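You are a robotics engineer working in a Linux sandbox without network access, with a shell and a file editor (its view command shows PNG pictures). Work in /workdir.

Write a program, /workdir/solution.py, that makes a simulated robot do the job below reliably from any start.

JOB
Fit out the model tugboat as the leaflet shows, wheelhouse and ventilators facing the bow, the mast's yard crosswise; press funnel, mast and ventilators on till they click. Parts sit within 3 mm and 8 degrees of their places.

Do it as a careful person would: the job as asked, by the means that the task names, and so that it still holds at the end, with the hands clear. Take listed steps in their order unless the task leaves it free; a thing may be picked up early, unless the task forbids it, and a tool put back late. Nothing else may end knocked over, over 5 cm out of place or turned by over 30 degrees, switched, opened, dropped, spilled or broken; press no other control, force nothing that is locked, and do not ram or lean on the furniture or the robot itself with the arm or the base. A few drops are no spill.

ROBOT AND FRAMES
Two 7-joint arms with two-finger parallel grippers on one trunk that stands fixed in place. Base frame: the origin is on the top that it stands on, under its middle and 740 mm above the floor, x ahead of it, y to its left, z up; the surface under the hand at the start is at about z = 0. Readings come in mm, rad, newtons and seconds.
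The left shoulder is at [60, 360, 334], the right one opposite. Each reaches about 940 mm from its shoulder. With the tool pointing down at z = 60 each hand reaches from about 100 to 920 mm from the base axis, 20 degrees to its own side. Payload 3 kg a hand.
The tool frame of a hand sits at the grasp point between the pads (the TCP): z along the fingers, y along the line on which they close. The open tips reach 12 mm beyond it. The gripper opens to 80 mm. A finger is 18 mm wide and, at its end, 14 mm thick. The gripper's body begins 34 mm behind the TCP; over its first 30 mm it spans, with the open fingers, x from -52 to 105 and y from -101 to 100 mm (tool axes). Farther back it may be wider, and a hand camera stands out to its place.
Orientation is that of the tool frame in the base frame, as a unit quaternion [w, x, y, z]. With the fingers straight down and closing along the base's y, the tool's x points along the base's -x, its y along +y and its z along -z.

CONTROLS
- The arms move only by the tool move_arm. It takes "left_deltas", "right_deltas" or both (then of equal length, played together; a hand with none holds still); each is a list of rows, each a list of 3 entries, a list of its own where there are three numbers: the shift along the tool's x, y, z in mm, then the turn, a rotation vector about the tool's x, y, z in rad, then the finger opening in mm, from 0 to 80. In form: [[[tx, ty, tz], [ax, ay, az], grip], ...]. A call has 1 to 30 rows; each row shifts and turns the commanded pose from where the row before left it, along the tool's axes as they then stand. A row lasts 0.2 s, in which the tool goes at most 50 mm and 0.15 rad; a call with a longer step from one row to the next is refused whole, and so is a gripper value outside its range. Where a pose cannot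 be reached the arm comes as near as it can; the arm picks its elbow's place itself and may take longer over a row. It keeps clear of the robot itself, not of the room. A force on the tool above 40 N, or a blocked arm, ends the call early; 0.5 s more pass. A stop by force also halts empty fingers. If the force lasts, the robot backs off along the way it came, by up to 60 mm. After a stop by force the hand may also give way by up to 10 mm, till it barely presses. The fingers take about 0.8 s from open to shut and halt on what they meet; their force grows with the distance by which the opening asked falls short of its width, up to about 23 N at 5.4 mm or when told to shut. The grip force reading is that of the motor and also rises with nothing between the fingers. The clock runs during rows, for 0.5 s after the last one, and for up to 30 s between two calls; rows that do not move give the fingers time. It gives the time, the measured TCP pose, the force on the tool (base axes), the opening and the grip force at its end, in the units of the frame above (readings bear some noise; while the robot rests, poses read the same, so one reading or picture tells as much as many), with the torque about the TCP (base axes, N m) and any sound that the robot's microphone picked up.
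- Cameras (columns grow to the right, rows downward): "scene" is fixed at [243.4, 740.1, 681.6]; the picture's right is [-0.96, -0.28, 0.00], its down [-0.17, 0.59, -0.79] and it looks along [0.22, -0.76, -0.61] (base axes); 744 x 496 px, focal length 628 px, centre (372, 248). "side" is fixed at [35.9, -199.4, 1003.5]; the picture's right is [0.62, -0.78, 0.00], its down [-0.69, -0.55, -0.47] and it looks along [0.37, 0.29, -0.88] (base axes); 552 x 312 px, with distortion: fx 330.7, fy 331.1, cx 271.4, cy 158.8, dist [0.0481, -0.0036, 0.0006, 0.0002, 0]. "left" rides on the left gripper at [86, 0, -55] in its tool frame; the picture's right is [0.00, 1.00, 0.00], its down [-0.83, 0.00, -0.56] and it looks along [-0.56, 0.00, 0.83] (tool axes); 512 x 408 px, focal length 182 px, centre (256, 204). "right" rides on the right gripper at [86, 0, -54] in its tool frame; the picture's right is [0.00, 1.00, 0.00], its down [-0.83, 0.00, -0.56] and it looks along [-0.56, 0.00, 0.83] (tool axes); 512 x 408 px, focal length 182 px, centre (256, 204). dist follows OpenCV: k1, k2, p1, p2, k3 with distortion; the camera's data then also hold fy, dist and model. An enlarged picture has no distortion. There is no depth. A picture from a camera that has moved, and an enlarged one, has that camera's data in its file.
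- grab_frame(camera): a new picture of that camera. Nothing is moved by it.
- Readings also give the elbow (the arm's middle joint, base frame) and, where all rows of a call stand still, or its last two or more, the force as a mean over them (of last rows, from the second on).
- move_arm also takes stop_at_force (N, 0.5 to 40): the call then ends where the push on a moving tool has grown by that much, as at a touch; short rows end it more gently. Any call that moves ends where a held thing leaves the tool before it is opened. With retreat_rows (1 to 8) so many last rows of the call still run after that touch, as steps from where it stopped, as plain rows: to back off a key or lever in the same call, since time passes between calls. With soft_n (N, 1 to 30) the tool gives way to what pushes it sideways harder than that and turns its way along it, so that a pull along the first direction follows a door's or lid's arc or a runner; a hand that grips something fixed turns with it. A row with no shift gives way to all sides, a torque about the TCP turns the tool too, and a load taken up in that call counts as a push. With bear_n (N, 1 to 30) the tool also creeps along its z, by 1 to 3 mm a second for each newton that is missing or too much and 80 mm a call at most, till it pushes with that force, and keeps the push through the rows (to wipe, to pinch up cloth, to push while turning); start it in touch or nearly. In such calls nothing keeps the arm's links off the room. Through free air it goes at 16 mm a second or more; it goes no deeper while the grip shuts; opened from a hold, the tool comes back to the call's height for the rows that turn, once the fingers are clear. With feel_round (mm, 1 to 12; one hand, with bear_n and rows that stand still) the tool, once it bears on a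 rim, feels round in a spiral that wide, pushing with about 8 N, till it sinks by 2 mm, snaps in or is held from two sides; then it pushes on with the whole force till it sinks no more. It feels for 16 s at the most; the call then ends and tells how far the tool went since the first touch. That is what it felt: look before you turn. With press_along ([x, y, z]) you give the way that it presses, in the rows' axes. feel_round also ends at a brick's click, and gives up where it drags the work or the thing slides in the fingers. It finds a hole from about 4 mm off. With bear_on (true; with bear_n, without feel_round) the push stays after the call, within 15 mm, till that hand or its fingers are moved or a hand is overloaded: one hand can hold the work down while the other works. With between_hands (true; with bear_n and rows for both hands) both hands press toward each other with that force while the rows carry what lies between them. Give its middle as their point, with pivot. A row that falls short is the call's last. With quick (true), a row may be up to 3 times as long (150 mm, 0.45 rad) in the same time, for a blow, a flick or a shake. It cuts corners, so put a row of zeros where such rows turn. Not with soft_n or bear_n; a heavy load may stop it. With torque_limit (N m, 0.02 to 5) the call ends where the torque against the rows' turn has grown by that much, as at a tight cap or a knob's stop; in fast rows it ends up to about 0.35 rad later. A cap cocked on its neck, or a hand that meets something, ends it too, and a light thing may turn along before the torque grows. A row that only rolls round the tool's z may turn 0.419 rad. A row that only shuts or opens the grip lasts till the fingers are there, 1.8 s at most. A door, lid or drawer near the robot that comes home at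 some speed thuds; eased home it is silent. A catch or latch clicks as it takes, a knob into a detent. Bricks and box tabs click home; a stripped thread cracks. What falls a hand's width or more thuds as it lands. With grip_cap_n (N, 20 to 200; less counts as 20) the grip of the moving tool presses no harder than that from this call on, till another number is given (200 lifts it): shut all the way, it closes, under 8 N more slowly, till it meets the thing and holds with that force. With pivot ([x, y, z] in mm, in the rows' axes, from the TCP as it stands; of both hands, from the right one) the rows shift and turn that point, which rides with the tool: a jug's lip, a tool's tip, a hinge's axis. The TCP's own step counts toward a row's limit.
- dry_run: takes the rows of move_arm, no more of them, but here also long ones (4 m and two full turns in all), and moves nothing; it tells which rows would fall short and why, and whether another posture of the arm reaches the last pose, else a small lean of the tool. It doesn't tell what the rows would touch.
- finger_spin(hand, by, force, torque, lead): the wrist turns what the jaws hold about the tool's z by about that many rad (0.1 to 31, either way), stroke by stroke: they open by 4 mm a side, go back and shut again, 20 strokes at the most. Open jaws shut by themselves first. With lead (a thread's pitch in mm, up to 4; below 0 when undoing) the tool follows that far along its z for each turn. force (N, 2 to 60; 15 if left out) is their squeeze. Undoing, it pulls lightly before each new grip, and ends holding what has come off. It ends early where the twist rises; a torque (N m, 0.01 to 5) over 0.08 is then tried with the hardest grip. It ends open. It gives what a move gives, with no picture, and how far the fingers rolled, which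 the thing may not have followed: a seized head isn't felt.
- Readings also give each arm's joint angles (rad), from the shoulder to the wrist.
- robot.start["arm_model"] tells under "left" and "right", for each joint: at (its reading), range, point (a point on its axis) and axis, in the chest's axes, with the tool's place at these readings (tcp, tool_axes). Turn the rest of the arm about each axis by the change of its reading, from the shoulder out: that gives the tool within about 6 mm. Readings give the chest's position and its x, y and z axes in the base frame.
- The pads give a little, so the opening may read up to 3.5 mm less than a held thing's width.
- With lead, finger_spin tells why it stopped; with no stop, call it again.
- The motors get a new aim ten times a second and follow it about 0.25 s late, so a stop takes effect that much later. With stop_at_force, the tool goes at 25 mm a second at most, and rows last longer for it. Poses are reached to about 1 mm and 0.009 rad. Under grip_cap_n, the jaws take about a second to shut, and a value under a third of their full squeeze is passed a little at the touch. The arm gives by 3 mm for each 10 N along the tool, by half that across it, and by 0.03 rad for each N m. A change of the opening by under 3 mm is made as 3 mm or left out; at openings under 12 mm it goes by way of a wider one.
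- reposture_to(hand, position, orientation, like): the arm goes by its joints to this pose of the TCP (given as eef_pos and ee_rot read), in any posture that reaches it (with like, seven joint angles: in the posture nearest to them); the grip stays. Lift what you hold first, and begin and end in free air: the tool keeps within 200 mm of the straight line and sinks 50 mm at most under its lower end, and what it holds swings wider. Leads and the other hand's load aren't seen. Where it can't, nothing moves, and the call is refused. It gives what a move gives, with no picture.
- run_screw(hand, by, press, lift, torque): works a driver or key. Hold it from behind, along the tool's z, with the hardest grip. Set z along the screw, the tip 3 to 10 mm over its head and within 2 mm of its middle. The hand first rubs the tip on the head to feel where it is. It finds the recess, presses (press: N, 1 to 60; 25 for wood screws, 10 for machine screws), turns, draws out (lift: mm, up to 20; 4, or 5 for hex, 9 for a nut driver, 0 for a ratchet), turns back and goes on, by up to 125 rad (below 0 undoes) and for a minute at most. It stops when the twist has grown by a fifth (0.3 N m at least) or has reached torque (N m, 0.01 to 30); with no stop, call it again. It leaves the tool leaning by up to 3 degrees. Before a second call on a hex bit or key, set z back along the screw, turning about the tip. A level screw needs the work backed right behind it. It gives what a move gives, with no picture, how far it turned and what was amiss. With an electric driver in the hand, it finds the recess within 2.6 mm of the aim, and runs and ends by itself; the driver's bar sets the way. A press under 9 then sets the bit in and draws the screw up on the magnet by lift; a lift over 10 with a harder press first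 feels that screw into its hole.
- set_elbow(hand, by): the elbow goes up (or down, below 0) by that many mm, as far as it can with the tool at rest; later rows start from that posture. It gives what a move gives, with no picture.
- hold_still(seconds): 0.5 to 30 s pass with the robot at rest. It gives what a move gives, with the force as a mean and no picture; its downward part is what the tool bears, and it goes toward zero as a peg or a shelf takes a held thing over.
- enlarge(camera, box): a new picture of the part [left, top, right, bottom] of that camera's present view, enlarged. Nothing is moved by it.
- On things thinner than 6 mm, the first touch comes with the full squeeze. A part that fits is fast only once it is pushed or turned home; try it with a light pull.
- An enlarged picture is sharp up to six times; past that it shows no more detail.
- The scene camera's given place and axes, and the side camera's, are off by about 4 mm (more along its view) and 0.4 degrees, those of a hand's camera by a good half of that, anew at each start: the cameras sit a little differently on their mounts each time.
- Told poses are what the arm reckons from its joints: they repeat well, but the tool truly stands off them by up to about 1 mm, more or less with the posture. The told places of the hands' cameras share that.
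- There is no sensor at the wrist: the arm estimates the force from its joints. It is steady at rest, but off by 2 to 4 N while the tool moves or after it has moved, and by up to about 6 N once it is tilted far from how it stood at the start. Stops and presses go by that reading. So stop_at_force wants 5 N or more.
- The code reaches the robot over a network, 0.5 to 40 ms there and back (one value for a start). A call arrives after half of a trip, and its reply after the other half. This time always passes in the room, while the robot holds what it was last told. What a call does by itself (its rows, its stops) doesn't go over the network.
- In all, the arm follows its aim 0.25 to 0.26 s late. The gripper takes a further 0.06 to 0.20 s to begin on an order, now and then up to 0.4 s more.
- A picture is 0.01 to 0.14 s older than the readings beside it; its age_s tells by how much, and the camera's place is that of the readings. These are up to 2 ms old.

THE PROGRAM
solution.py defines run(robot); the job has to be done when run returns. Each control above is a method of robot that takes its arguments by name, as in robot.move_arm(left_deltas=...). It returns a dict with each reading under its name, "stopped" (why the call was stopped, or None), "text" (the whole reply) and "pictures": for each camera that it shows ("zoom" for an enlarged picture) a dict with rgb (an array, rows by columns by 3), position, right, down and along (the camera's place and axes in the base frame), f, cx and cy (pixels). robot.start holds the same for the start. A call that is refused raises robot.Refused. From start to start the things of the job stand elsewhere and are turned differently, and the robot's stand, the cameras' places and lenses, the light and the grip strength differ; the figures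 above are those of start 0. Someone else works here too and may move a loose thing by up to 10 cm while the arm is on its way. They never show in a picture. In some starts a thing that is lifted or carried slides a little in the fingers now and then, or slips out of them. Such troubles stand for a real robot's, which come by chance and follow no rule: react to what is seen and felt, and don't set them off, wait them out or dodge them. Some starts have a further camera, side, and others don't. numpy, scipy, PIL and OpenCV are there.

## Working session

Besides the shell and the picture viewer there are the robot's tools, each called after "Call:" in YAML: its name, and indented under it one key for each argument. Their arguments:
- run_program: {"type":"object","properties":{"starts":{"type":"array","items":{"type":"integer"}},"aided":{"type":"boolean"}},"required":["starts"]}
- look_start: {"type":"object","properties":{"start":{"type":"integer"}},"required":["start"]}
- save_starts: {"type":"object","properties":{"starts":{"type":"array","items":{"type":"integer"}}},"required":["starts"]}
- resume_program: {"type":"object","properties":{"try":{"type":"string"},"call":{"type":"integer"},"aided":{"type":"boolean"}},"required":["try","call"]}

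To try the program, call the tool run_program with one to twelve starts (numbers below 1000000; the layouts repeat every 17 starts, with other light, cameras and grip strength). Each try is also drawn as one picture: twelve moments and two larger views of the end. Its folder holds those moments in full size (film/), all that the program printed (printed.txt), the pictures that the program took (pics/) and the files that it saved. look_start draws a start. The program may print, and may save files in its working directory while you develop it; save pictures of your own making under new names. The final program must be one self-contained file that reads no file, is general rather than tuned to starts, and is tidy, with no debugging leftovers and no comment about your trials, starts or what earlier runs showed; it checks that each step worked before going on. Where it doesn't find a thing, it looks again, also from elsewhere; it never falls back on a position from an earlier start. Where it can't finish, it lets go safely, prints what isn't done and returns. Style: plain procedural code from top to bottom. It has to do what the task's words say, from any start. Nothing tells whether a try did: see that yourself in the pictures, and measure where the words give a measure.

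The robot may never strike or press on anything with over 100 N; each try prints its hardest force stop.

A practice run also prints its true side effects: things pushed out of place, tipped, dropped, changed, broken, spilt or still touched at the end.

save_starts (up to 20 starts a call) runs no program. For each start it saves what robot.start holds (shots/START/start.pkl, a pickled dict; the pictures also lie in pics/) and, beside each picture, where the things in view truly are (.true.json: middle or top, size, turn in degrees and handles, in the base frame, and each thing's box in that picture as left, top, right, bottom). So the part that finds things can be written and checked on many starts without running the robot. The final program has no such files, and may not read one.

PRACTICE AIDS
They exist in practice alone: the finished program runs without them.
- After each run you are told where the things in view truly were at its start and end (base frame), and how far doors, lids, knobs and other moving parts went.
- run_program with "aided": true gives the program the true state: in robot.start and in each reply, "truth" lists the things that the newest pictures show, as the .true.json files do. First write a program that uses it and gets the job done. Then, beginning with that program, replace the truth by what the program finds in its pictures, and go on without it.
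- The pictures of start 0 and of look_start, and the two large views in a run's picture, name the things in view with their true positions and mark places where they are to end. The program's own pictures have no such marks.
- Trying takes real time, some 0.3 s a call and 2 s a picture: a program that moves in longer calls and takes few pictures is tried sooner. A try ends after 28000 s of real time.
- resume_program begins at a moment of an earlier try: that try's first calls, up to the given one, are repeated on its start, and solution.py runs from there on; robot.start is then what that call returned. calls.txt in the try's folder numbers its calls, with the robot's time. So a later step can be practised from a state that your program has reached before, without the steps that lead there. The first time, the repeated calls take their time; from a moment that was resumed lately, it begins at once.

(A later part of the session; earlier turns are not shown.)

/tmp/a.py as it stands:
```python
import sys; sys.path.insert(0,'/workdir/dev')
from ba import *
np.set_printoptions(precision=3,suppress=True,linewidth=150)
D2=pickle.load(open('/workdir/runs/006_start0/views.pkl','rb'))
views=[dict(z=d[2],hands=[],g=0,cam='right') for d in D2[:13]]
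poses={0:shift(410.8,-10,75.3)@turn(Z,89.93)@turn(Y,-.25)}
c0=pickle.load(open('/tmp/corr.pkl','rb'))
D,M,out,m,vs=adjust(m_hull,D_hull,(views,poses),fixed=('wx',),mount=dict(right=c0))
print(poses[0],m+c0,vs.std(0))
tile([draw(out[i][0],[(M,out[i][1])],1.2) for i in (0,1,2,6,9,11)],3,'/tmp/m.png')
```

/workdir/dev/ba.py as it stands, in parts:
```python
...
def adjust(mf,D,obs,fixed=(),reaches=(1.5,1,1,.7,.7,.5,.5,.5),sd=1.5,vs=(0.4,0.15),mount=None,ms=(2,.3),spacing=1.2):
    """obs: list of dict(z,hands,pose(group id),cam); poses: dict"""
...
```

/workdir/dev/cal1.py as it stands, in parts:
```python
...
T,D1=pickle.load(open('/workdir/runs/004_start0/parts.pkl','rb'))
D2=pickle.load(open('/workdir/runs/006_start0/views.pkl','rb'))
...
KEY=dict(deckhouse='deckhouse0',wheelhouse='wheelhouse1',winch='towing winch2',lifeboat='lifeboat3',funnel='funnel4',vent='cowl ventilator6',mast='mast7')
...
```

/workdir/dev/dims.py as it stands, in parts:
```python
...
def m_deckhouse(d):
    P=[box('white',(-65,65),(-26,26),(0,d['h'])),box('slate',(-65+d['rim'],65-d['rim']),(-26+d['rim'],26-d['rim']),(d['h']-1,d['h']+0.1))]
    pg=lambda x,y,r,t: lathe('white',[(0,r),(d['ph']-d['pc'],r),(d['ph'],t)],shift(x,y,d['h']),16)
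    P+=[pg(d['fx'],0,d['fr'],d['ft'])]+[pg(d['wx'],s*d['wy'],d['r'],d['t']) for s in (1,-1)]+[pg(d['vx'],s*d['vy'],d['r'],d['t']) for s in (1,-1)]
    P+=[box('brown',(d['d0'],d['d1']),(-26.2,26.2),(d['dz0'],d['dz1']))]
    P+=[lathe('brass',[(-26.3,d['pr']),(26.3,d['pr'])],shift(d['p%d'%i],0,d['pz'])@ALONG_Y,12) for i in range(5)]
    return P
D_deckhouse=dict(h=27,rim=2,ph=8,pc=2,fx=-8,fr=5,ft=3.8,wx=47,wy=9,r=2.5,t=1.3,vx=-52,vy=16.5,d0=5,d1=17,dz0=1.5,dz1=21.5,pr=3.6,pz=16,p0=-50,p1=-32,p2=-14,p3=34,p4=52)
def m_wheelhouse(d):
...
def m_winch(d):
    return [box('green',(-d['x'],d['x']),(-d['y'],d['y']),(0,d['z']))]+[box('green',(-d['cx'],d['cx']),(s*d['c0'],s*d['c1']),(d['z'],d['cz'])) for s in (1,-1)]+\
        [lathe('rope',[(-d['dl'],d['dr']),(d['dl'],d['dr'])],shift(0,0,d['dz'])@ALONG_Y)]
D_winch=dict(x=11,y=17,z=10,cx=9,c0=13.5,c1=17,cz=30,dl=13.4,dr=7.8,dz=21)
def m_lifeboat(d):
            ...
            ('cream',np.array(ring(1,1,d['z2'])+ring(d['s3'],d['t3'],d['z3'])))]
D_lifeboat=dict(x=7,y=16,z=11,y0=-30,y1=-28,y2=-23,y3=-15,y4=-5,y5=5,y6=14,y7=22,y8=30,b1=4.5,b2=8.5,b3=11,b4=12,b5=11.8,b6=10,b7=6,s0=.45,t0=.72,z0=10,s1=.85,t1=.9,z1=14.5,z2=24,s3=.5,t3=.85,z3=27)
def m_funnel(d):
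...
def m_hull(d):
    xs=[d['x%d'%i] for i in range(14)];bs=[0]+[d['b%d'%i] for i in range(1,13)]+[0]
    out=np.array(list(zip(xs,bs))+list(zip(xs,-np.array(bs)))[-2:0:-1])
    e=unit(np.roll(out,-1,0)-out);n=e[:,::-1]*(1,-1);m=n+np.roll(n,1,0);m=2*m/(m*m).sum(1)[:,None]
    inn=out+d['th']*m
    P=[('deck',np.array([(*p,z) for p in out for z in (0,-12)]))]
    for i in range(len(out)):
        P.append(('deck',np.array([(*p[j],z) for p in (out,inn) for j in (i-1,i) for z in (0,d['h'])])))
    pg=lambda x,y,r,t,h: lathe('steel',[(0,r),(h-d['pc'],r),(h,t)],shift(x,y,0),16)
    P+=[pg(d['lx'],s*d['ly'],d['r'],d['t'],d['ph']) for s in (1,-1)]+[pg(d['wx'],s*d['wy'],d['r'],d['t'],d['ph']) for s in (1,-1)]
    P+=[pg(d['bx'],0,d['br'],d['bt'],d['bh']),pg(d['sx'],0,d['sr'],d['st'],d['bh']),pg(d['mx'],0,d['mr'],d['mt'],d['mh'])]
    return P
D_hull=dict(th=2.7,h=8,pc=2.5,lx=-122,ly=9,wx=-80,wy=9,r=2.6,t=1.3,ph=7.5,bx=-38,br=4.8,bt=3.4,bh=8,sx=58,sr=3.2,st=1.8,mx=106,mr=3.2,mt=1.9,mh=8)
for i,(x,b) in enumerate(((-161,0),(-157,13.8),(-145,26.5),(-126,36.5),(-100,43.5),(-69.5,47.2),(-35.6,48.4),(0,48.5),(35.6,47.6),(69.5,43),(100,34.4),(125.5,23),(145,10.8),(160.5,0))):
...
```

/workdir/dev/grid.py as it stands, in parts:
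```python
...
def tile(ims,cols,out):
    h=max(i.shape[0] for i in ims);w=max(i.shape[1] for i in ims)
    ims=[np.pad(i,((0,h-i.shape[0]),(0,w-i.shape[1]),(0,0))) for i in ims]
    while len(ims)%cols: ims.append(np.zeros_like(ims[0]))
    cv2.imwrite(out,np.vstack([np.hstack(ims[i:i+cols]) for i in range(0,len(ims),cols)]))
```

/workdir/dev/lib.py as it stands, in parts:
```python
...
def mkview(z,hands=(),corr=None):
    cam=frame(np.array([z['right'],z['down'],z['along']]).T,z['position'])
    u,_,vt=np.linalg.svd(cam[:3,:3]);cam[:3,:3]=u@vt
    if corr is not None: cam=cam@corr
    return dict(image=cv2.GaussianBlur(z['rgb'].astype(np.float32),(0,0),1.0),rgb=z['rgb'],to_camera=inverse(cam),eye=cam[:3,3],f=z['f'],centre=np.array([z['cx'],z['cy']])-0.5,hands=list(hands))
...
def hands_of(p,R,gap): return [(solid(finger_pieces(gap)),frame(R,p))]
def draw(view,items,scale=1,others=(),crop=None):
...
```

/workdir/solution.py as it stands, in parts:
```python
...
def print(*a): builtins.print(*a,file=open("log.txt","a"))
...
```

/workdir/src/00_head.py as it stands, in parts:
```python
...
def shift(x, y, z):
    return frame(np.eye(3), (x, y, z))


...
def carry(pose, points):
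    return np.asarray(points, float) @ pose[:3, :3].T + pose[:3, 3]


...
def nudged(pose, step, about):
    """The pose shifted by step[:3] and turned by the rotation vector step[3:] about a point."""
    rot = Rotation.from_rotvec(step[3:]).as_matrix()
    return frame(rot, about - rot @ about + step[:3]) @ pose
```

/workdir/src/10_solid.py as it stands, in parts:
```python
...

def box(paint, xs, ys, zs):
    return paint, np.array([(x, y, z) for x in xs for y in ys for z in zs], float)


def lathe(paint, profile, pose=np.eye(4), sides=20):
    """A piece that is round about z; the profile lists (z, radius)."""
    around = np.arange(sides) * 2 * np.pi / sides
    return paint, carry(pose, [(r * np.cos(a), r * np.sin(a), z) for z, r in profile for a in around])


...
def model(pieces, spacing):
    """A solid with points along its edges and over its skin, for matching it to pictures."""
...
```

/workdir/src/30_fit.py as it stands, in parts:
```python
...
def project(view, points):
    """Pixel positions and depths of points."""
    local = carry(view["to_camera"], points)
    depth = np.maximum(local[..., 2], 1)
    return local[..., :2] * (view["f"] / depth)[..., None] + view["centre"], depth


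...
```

View /tmp/m.png

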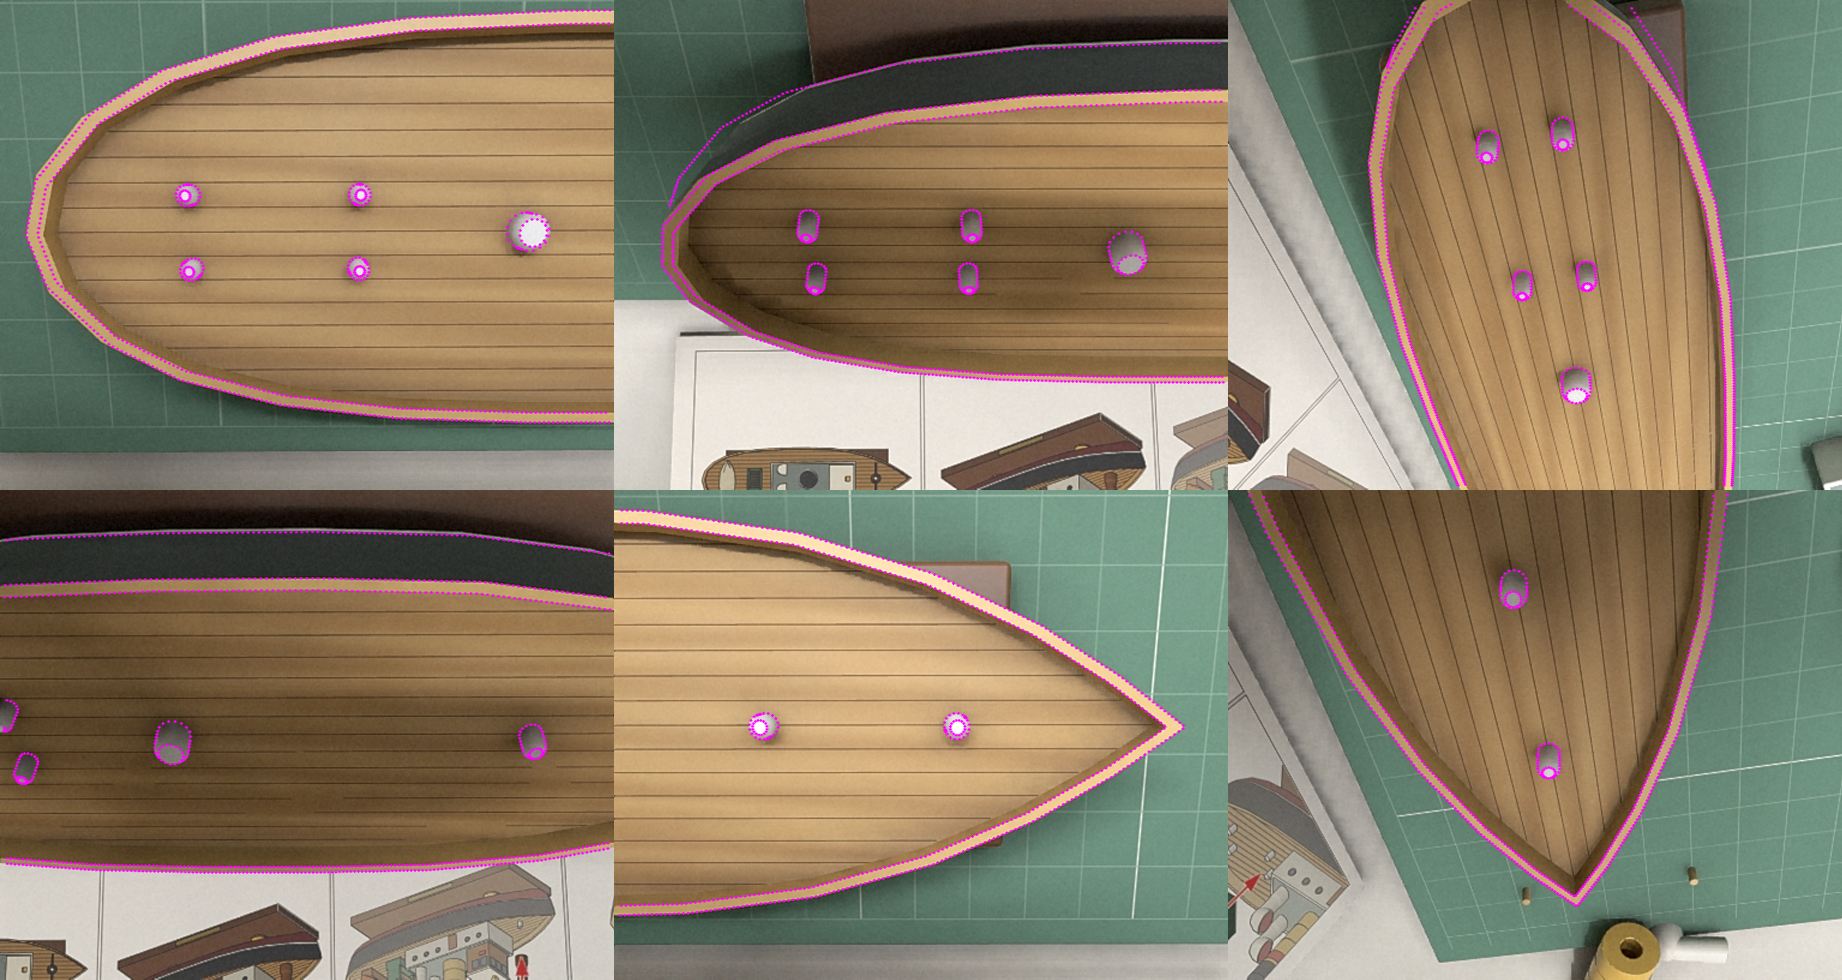

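```bash
cd /workdir/dev
cat > /tmp/b.py <<'E'
import sys; sys.path.insert(0,'/workdir/dev')
from ba import *
from cal1 import *
np.set_printoptions(precision=3,suppress=True,linewidth=150)
init=pickle.load(open('/tmp/init.pkl','rb'))
def obs(n):
    V=[dict(z=z,hands=[],cam='r') for z in D1[KEY[n]]]+[dict(z=z,hands=hands_of(p,R,g),cam=h) for tag,h,z,L,(p,R),g in D2 if tag==n]
    for i,v in enumerate(V): v['g']=i
    return V,dict(enumerate(init[n]))
n=sys.argv[1]
V,poses=obs(n)
D=globals()['D_'+n]
M=model(globals()['m_'+n](D),1.2)
ims=[]
for v in V:
    view=mkview(v['z'],v['hands'])
    ims.append(draw(view,[],1))
tile(ims,4,'/tmp/m.png')
E
python3 /tmp/b.py deckhouse
```

```text
(no output)
```

View /tmp/m.png

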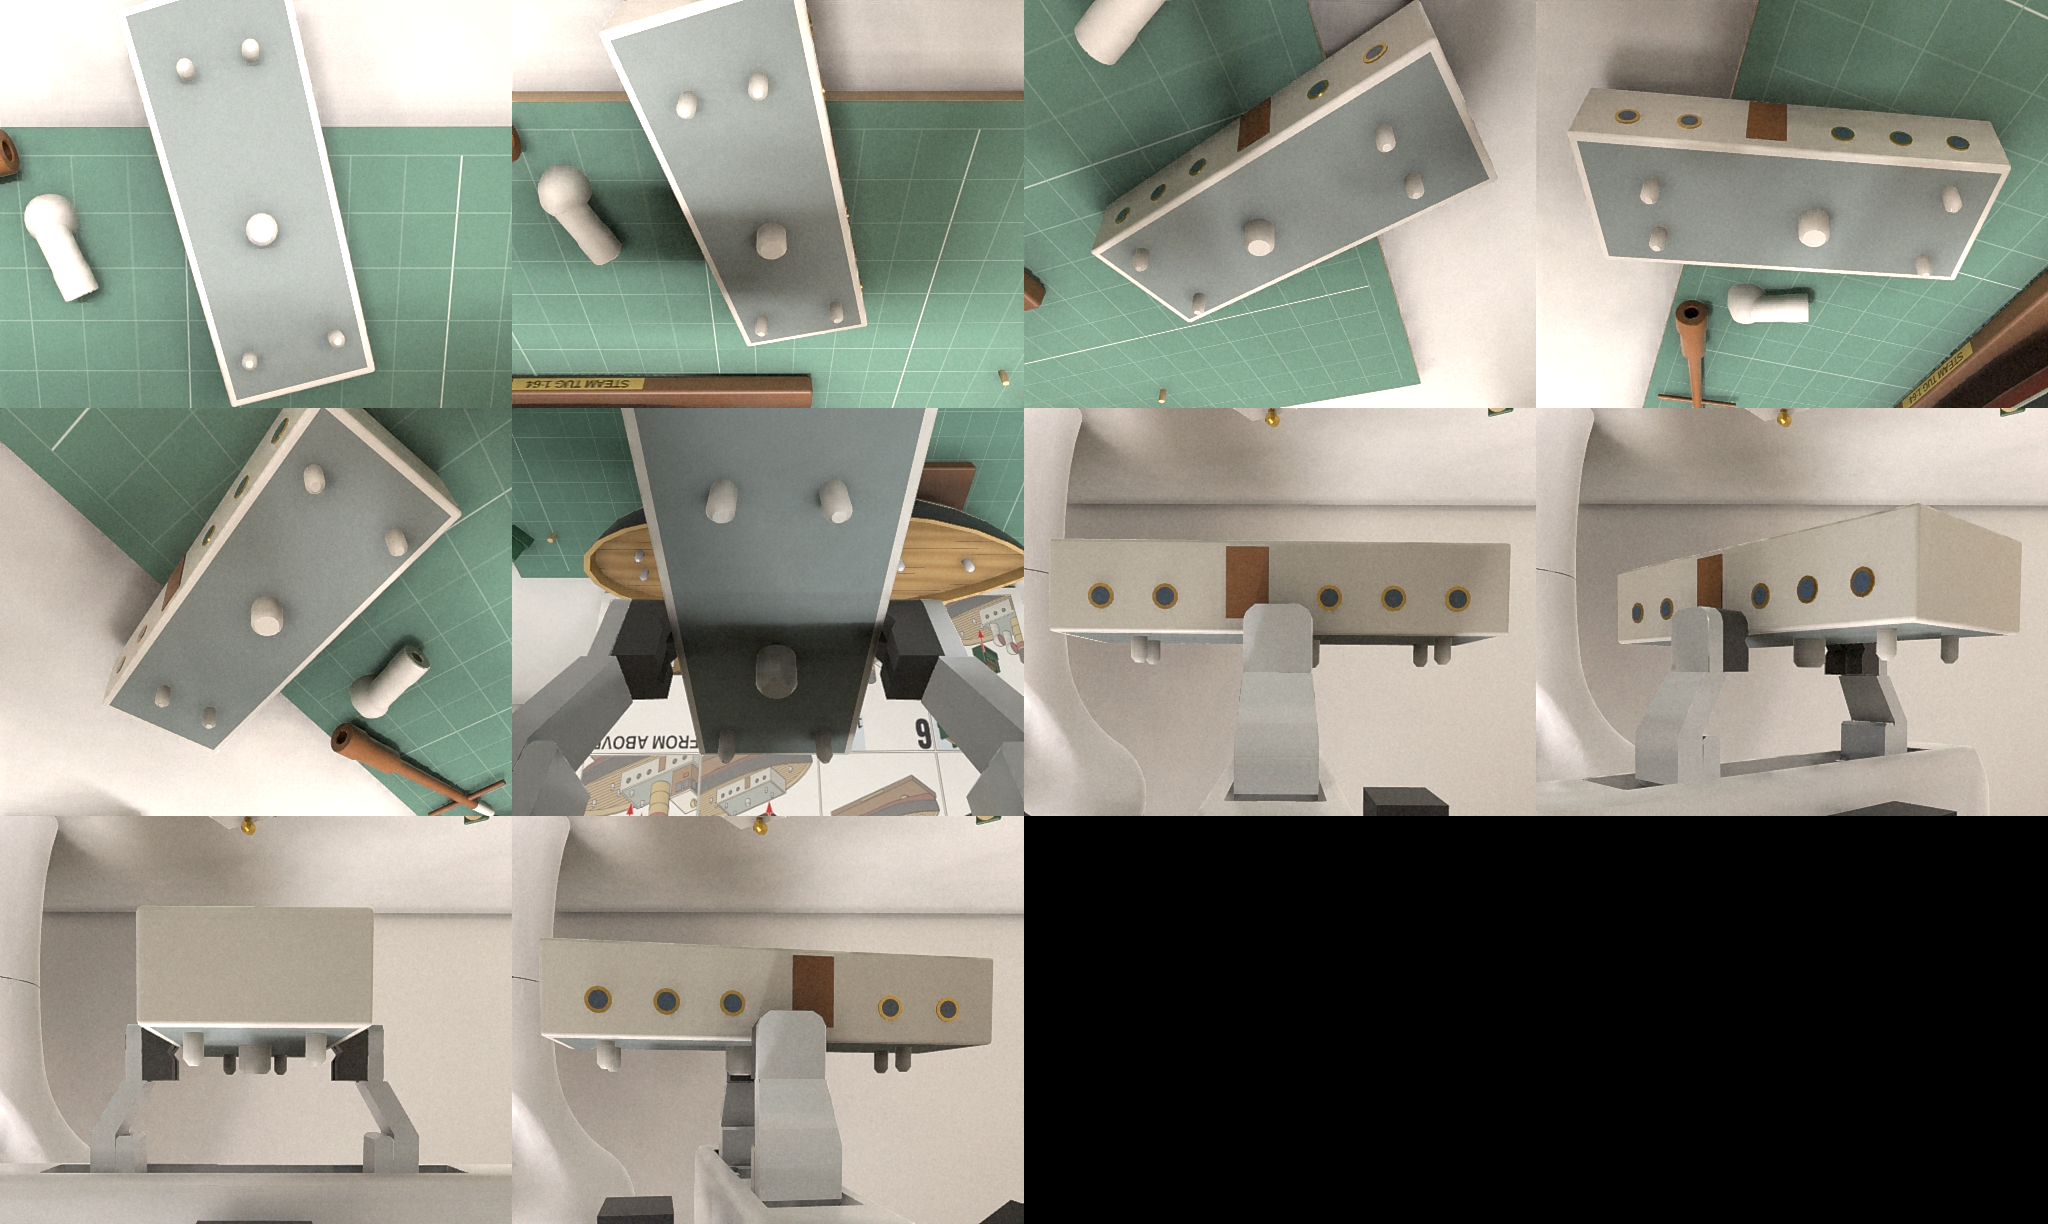

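```bash
cd /workdir/dev && python3 - <<'E'
import re
s=open('../src/10_solid.py').read()
s=s.replace('''def box(paint, xs, ys, zs):
    return paint, np.array([(x, y, z) for x in xs for y in ys for z in zs], float)
''','''def box(paint, xs, ys, zs, bevel=0):
    corners = np.array([(x, y, z) for x in xs for y in ys for z in zs], float)
    inward = bevel * np.sign(corners.mean(0) - corners)
    return paint, np.concatenate([corners + inward * (1 - axis) for axis in np.eye(3)]) if bevel else corners
''')
open('../src/10_solid.py','w').write(s)
s=open('dims.py').read()
s=s.replace("box('white',(-65,65),(-26,26),(0,d['h']))","box('white',(-65,65),(-26,26),(0,d['h']),d['bv'])")
s=s.replace("D_deckhouse=dict(h=27,rim=2,ph=8,pc=2,fx=-8,fr=5,ft=3.8,wx=47,","D_deckhouse=dict(bv=.8,h=26,rim=2,ph=8,pc=1.8,fx=-8,fr=5,ft=3.8,wx=43,")
s=s.replace("pg=lambda x,y,r,t: lathe('white',[(0,r),(d['ph']-d['pc'],r),(d['ph'],t)],shift(x,y,d['h']),16)","pg=lambda x,y,r,t,h=d['ph']: lathe('white',[(0,r),(h-d['pc'],r),(h,t)],shift(x,y,d['h']),16)")
s=s.replace("pg(d['fx'],0,d['fr'],d['ft'])","pg(d['fx'],0,d['fr'],d['ft'],d['fh'])").replace("bv=.8,h=26","bv=.8,fh=9,h=26")
s=s.replace("inn=out+d['th']*m","inn=np.c_[out[:,0]*d['ik']/100+d['ix'],np.sign(out[:,1])*(np.abs(out[:,1])*d['iy']/100-d['th'])]")
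s=s.replace("P=[('deck',np.array([(*p,z) for p in out for z in (0,-12)]))]","P=[('deck',np.array([(*p,0) for p in out]+[(p[0]*d['kx']/100+d['dx'],p[1]*d['ky']/100,-12) for p in out]))]")
s=s.replace("D_hull=dict(th=2.7,","D_hull=dict(ik=97.3,ix=0,iy=96,kx=96,ky=99,dx=0,th=.8,")
open('dims.py','w').write(s)
E
python3 /tmp/a.py
cat > run_ba.py <<'E'
from ba import *
from cal1 import *
np.set_printoptions(precision=3,suppress=True,linewidth=150)
init=pickle.load(open('/tmp/init.pkl','rb'))
def obs(n):
    V=[dict(z=z,hands=[],cam='r') for z in D1[KEY[n]]]+[dict(z=z,hands=hands_of(p,R,g),cam=h) for tag,h,z,L,(p,R),g in D2 if tag==n]
    for i,v in enumerate(V): v['g']=i
    return V,dict(enumerate(init[n]))
FIX=dict(deckhouse=(),wheelhouse=('y',),winch=('y',),lifeboat=('y0','y8'),funnel=(),vent=('hz',),mast=())
ims=[]
for n in sys.argv[1].split(','):
    V,poses=obs(n)
    D,M,out,m,vs=adjust(globals()['m_'+n],globals()['D_'+n],(V,poses),fixed=FIX[n],reaches=(2.5,2,1.5,1,1,.7,.7,.5,.5,.5),vs=(.01,.01),ms=(.01,.01),spacing=1)
    for i in eval(sys.argv[2]):
        v,p=out[i];c=project(v,carry(p,M['corners']))[0];lo=np.clip(c.min(0)-15,0,None).astype(int);hi=np.minimum(c.max(0)+15,(512,408)).astype(int)
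        k=420/max(hi-lo);im=draw(v,[(M,p)],k);ims.append(im[int(lo[1]*k):int(hi[1]*k),int(lo[0]*k):int(hi[0]*k)])
tile(ims,4,'/tmp/m.png')
E
python3 run_ba.py deckhouse,wheelhouse '(0,3,6,7)'
```

```text
med 0.022 ik=97.40 ix=-0.06 iy=94.69 kx=96.32 ky=96.61 dx=0.13 th=0.07 h=11.60 pc=1.75 lx=-121.89 ly=8.99 wy=8.98 r=2.47 t=1.25 ph=11.74 bx=-38.11 br=4.45 bt=3.34 bh=11.75 sx=57.71 sr=2.95 st=1.78 mx=105.63 mr=2.97 mt=1.80 mh=12.66 x0=-160.84 x1=-156.82 b1=13.93 x2=-144.92 b2=26.48 x3=-125.80 b3=36.47 x4=-100.39 b4=43.31 x5=-69.85? b5=47.01 x6=-35.81? b6=48.32 x7=-0.11? b7=48.46 x8=35.65? b8=47.49 x9=69.62? b9=42.94 x10=100.04? b10=34.31 x11=125.46? b11=22.97 x12=145.09? b12=11.28? x13=160.76?
[[  0.001  -1.      0.002 410.925]
 [  1.      0.001   0.001  -9.838]
 [ -0.001   0.002   1.     72.265]
 [  0.      0.      0.      1.   ]] [-1.344  3.71   2.567  0.002 -0.003 -0.001] [0.124 0.187 0.141 0.001 0.001 0.001]
med 0.073 bv=1.79 fh=9.08 h=26.03 rim=2.62 ph=8.08 pc=1.61 fx=-8.08 fr=4.99 ft=3.84 wx=42.88 wy=9.96 r=2.47 t=1.26 vx=-48.88 vy=14.97 d0=2.90 d1=14.94 dz0=2.11 dz1=22.33 pr=3.66 pz=16.13 p0=-49.84 p1=-31.92 p2=-14.01 p3=31.81 p4=49.75
med 0.051 x=16.76 z=36.24 rx=18.60 ry=21.50 rz=38.61 l0=5.60 l1=13.51 lr=4.04 lz=45.02 w0=-9.35 w1=0.85 w2=3.74 w3=13.92 wz0=19.91 wz1=32.21 fp=11.49 fw=4.85
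```

View /tmp/m.png

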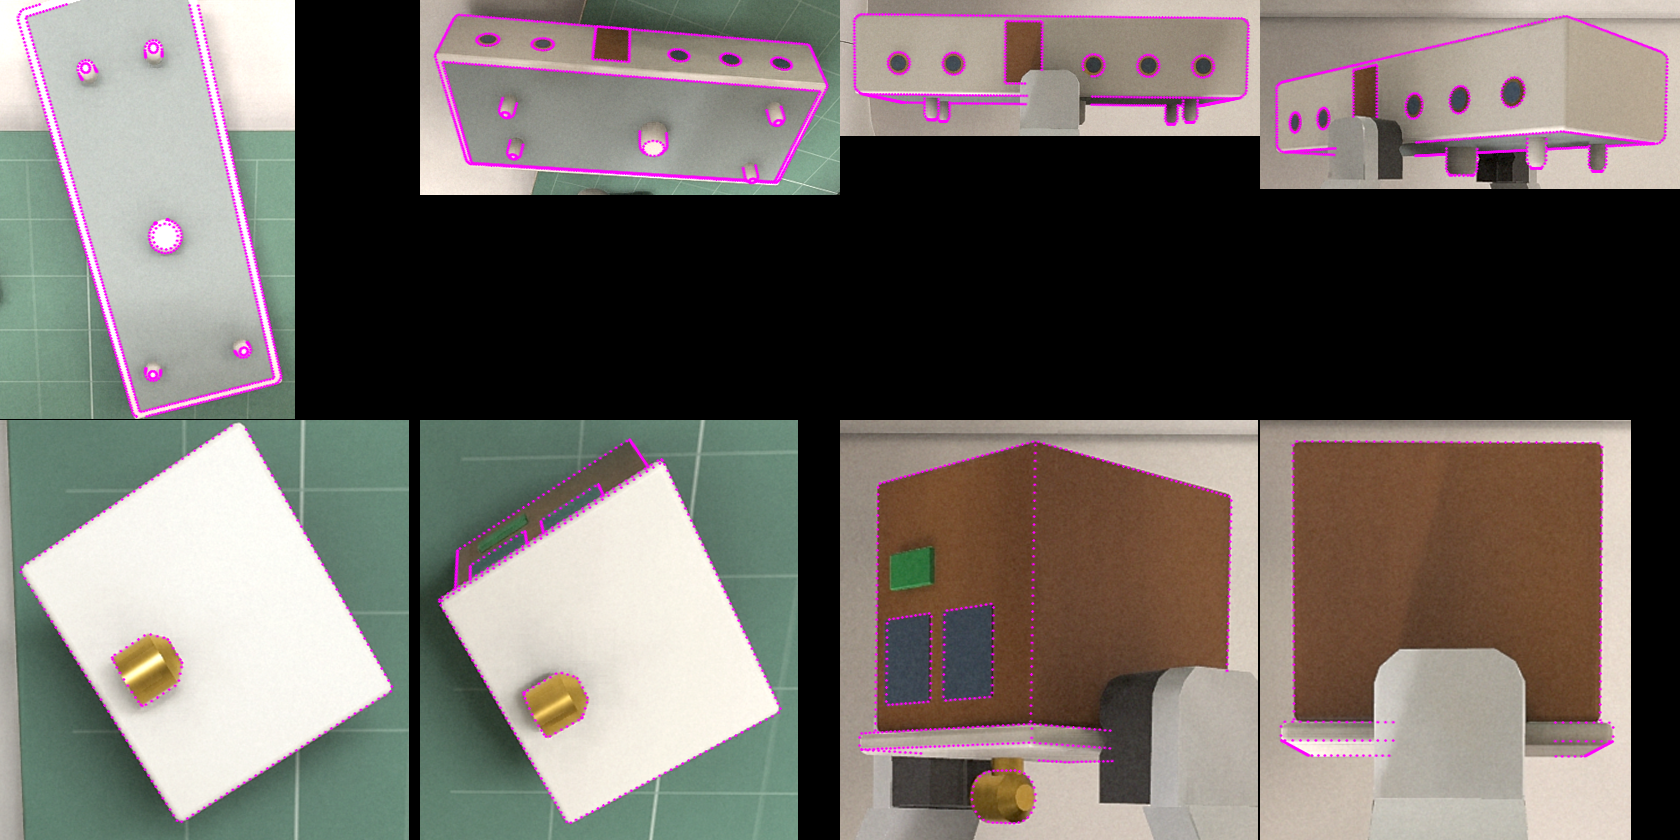

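```bash
cd /workdir/dev && python3 - <<'E'
s=open('dims.py').read()
s=s.replace("p[1]*d['ky']/100,-12)","p[1]*d['ky']/100,d['lz'])").replace("D_hull=dict(ik=97.3,ix=0,iy=96,kx=96,ky=99,dx=0,th=.8,","D_hull=dict(lz=-14,ik=97.4,ix=0,iy=94.7,kx=96.3,ky=96.6,dx=0,th=0,")
s=s.replace("box('white',(-65,65),(-26,26),(0,d['h']),d['bv'])","box('white',(-d['x'],d['x']),(-d['y'],d['y']),(0,d['h']),d['bv'])").replace("(d['h']-1,d['h']+0.1))]","(d['h']-1,d['h']+0.02))]")
i=s.index("D_deckhouse=");j=s.index("\n",i)
s=s[:i]+"D_deckhouse=dict(x=65,y=26,bv=1,fh=9,h=26,rim=2.5,ph=8,pc=1.7,fx=-8,fr=5,ft=3.8,wx=43,wy=10,r=2.5,t=1.3,vx=-49,vy=15,d0=3,d1=15,dz0=2,dz1=22,pr=3.7,pz=16,p0=-50,p1=-32,p2=-14,p3=32,p4=50)"+s[j:]
open('dims.py','w').write(s)
s=open('run_ba.py').read().replace("deckhouse=()","deckhouse=('p0','p4','wx','vx','wy','vy')");open('run_ba.py','w').write(s)
E
python3 /tmp/a.py | head -5; python3 run_ba.py deckhouse '(0,)'; python3 run_ba.py winch,lifeboat '(0,1,2,3,6,7,8,9)'
```

```text
med 0.02 lz=-16.20 ik=97.40 ix=-0.05 iy=94.68 kx=96.17 ky=96.23 dx=0.10 th=0.07 h=7.91 pc=1.86 lx=-121.93 ly=8.99 wy=8.98 r=2.50 t=1.26 ph=8.08 bx=-38.08 br=4.49 bt=3.35 bh=8.07 sx=57.81 sr=3.01 st=1.79 mx=105.77 mr=3.01 mt=1.80 mh=9.00 x0=-160.89 x1=-156.86 b1=13.95 x2=-144.95 b2=26.51 x3=-125.80 b3=36.51 x4=-100.40 b4=43.35 x5=-69.83? b5=47.05 x6=-35.75? b6=48.36 x7=-0.07? b7=48.51 x8=35.75? b8=47.53 x9=69.70? b9=42.99 x10=100.19? b10=34.35 x11=125.56? b11=23.02 x12=145.30? b12=11.29? x13=160.94?
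[[  0.001  -1.     -0.    411.038]
 [  1.      0.001   0.001  -9.9  ]
 [ -0.001  -0.      1.     75.89 ]
 [  0.      0.      0.      1.   ]] [-1.338  3.594  2.446  0.001 -0.003 -0.001] [0.099 0.11  0.115 0.001 0.001 0.   ]
med 0.081 x=65.26 y=26.28 bv=2.33 fh=9.02 h=26.31 rim=2.51 ph=8.00 pc=1.60 fx=-8.05 fr=5.02 ft=3.85 r=2.48 t=1.26 d0=3.00? d1=15.00? dz0=2.19 dz1=22.00? pr=3.68 pz=16.25 p1=-31.98 p2=-14.00 p3=31.96
med 0.074 x=10.94 z=10.58 cx=8.60 c0=13.11 c1=16.91 cz=28.62 dl=13.09 dr=7.94 dz=20.76
med 0.042 x=7.56 y=15.54 z=10.36 y1=-27.89 y2=-21.58 y3=-12.34 y4=-1.68? y5=4.17? y6=11.23 y7=20.90 b1=5.41 b2=9.33 b3=11.03 b4=11.34 b5=11.03 b6=10.38 b7=6.74 s0=0.37 t0=0.71 z0=9.58 s1=0.66 t1=0.86 z1=12.84 z2=23.34 s3=0.59 t3=0.84 z3=26.25
```

View /tmp/m.png

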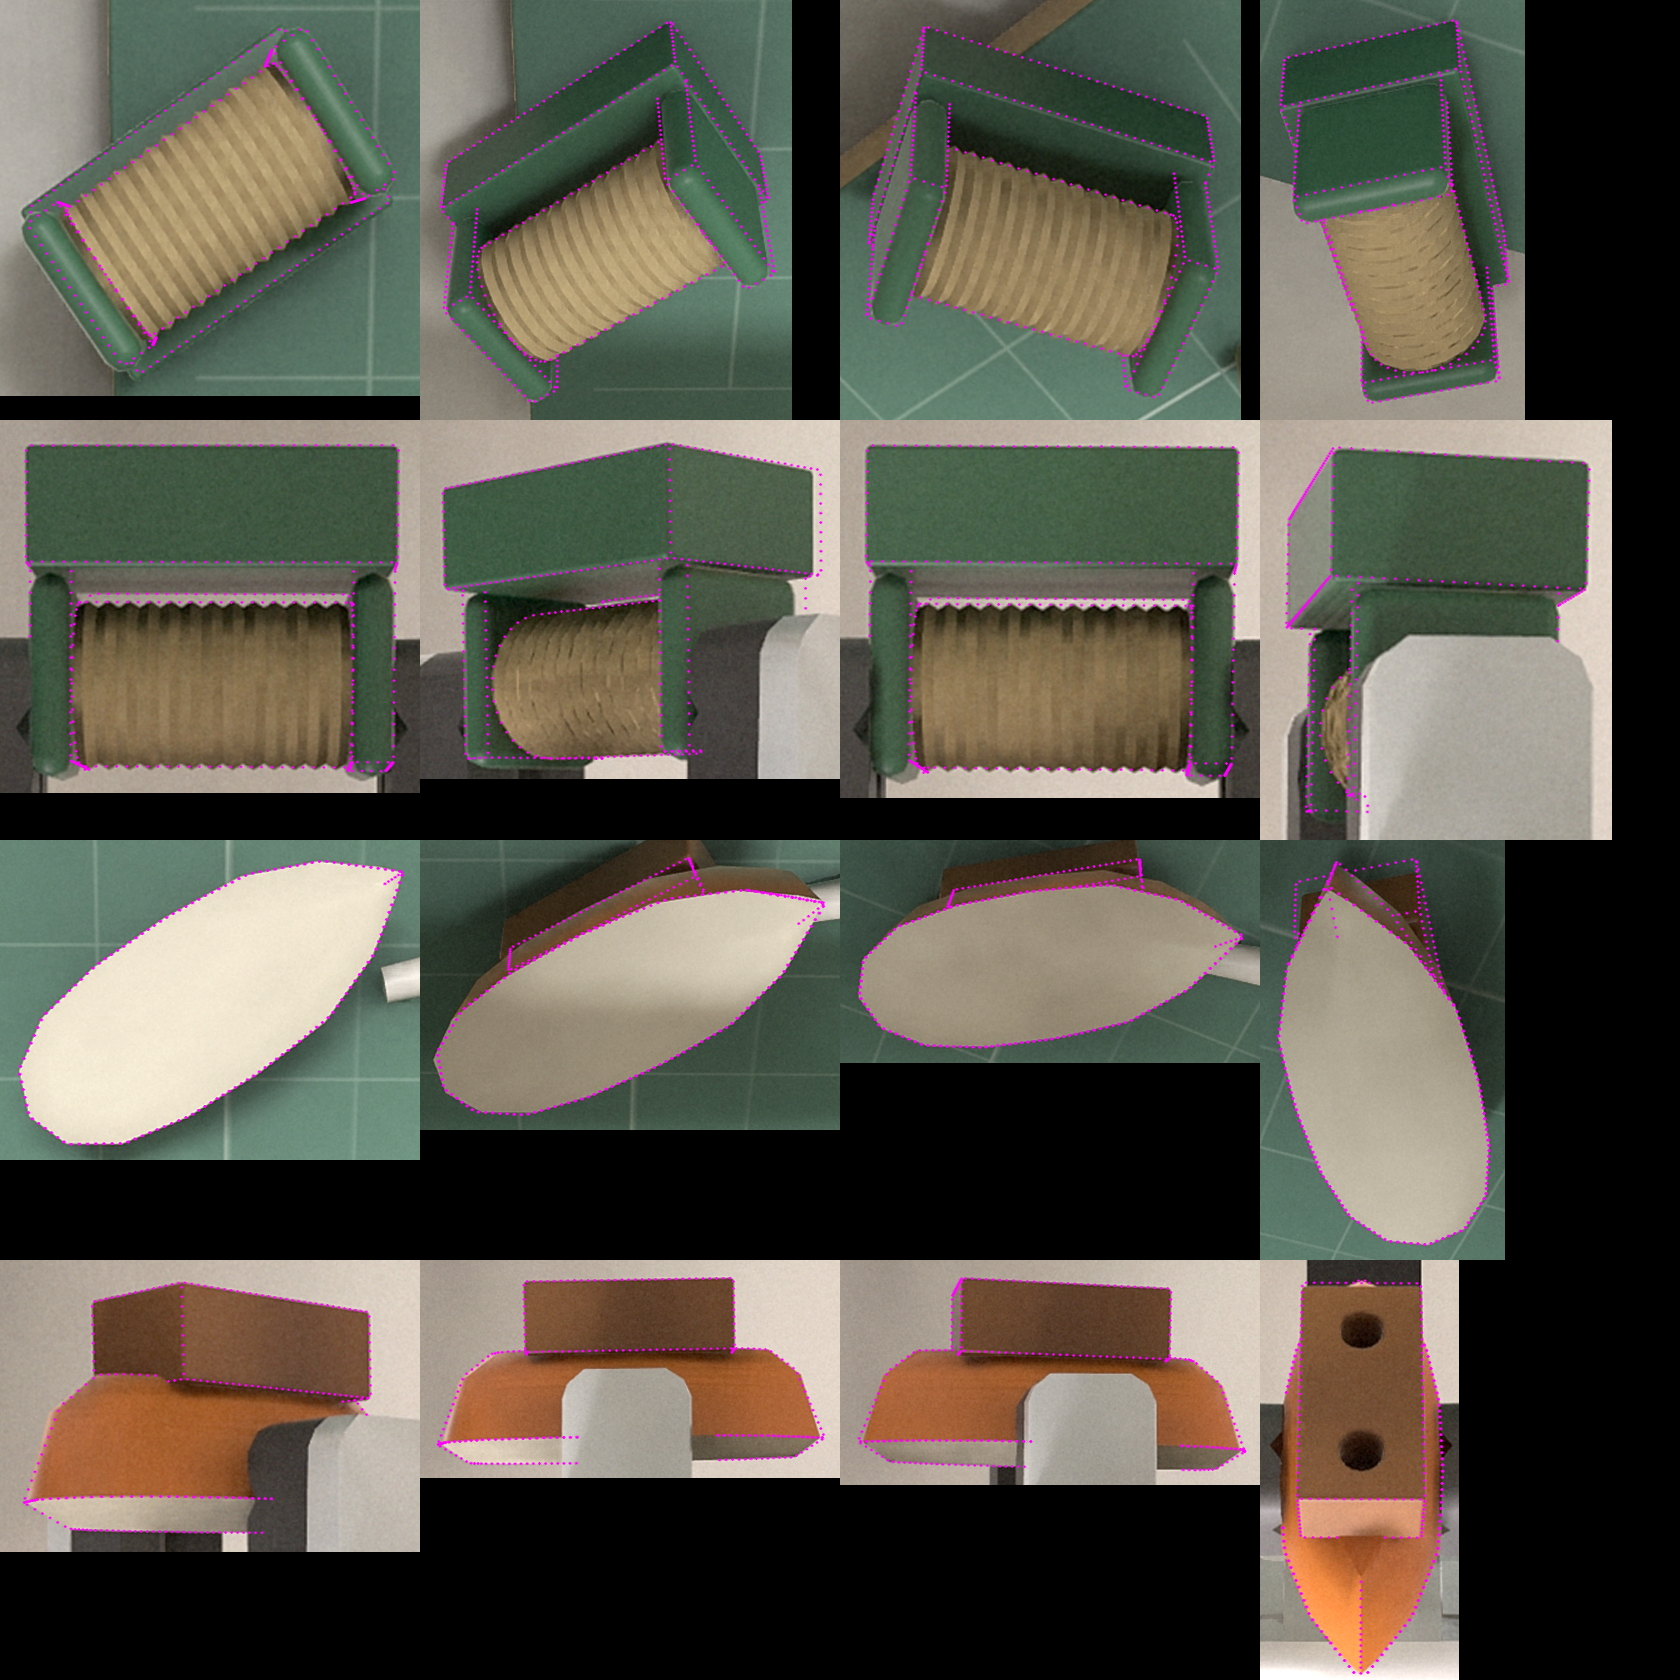

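```bash
cd /workdir/dev && python3 - <<'E'
s=open('dims.py').read()
s=s.replace("(s*d['c0'],s*d['c1']),(d['z'],d['cz'])) for","(s*d['c0'],s*d['c1']),(d['z']-1,d['cz']),d['bv']) for").replace("D_winch=dict(x=11,y=17,z=10,cx=9,c0=13.5,c1=17,cz=30,dl=13.4,dr=7.8,dz=21)","D_winch=dict(bv=1,x=11,y=17,z=11,cx=9,c0=13,c1=17,cz=30,dl=12.9,dr=8,dz=21)")
s=s.replace("y1=-28,y2=-23,y3=-15,y4=-5,y5=5,y6=14,y7=22,y8=30,b1=4.5,b2=8.5,b3=11,b4=12,b5=11.8,b6=10,b7=6,s0=.45,t0=.72,z0=10,s1=.85,t1=.9,z1=14.5,z2=24,s3=.5,t3=.85,z3=27","y1=-27.7,y2=-21.2,y3=-11.5,y4=0,y5=11.5,y6=21.2,y7=27.7,y8=30,b1=5.6,b2=9.6,b3=11.4,b4=11.7,b5=10.7,b6=6.8,b7=2,s0=.37,t0=.71,z0=10,s1=.66,t1=.86,z1=13.2,z2=24,s3=.59,t3=.84,z3=27").replace("D_lifeboat=dict(x=7,y=16,z=11","D_lifeboat=dict(x=7.7,y=16,z=11")
open('dims.py','w').write(s)
s=open('run_ba.py').read().replace("'wy','vy')","'wy','vy','x','y','h')").replace("lifeboat=('y0','y8')","lifeboat=('y','y1','y2','y3','y4','y5','y6','y7')")
s=s.replace("""    for i,v in enumerate(V): v['g']=i
    return V,dict(enumerate(init[n]))""","""    k=len(D1[KEY[n]])
    for i,v in enumerate(V): v['g']=max(i,k-1)
    poses={i:p for i,p in enumerate(init[n]) if i>=k-1}
    M=model(globals()['m_'+n](globals()['D_'+n]),1.5)
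    poses[k-1]=fit(M,shift(1,-1,0)@INIT[n],[mkview(v['z'],corr=nudged(np.eye(4),C0,np.zeros(3))) for v in V[:k]],reaches=(6,4,3,2,1,.6),leeway=(3,3))[0]
    for v in V[k:]: v['cam']='own'
    return V,poses
C0=np.array([-1.34,3.6,2.45,.001,-.003,-.001])""").replace("vs=(.01,.01),ms=(.01,.01)","vs=(.25,.07),ms=(.01,.01),mount=dict(r=C0)")
s=s.replace("    for i in eval","    print(np.round(out[0][1][:3].T,2).tolist())\n    for i in eval")
open('run_ba.py','w').write(s)
E
python3 run_ba.py deckhouse,wheelhouse,winch,lifeboat '(0,)'; python3 run_ba.py funnel,vent,mast '(0,2,3,5,6,7,8,-1)'
```

```text
med 0.104 bv=1.28 fh=8.92 rim=2.57 ph=7.97 pc=1.59 fx=-7.90 fr=4.97 ft=4.80 r=2.48 t=1.26 d0=2.89 d1=14.96 dz0=1.95 dz1=21.85 pr=3.66 pz=15.95 p1=-32.03 p2=-14.08 p3=31.90
[[-0.97, -0.26, 0.0], [0.26, -0.97, 0.01], [-0.0, 0.01, 1.0], [244.99, 89.47, 4.83]]
med 0.061 x=16.91 z=36.30 rx=19.24 ry=21.68 rz=38.63 l0=6.11 l1=14.30 lr=4.09 lz=45.27 w0=-9.17 w1=1.10 w2=4.01 w3=14.32 wz0=19.92 wz1=32.24 fp=11.62 fw=4.85
[[0.52, -0.85, 0.02], [0.84, 0.52, 0.15], [-0.14, -0.06, 0.99], [296.15, -248.44, 2.07]]
med 0.067 bv=1.22 x=10.93 z=10.63 cx=8.82 c0=13.12 c1=16.94 cz=29.60 dl=13.02 dr=7.90 dz=20.60
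[[0.83, 0.56, -0.0], [-0.56, 0.83, -0.0], [-0.0, 0.0, 1.0], [447.23, -273.72, 9.49]]
med 0.017 x=7.92 z=10.61 y0=-30.10 y8=30.20 b1=5.95 b2=10.07 b3=11.86 b4=12.09 b5=11.12 b6=7.29 b7=2.46 s0=0.33 t0=0.73 z0=9.84 s1=0.38 t1=0.90 z1=13.70 z2=23.98 s3=0.60 t3=0.87 z3=27.00
[[0.85, 0.53, 0.0], [-0.53, 0.85, 0.0], [-0.0, -0.0, 1.0], [254.16, -137.59, 9.57]]
med 0.067 r=14.02 b=54.79 r0=43.78 r1=51.87 rb=14.09 s=5.33
[[-0.09, -0.17, -0.98], [-0.95, 0.31, 0.03], [0.3, 0.93, -0.19], [397.75, 245.78, 23.89]]
med 0.027 r0=6.57 z0=9.71? z1=11.63? r1=6.08 z2=26.00? x0=-6.68 h0=2.06 x1=-4.17 h1=6.04 x2=1.89 h2=8.66 x3=7.96 h3=9.06
[[-0.0, -0.0, -1.0], [0.37, -0.93, 0.0], [-0.93, -0.37, 0.0], [275.03, 27.94, 17.46]]
med 0.078 r0=7.51 z0=10.30 z1=13.94 r1=6.27 z2=33.88 r2=6.17 z3=38.10 r3=3.56 z4=103.67 r4=2.53 r5=2.99 r6=2.48 yr=1.52 yx=0.11 yz=95.72 s=3.20
[[0.06, 0.06, -1.0], [0.97, 0.22, 0.07], [0.22, -0.97, -0.04], [224.93, 5.61, 17.79]]
```

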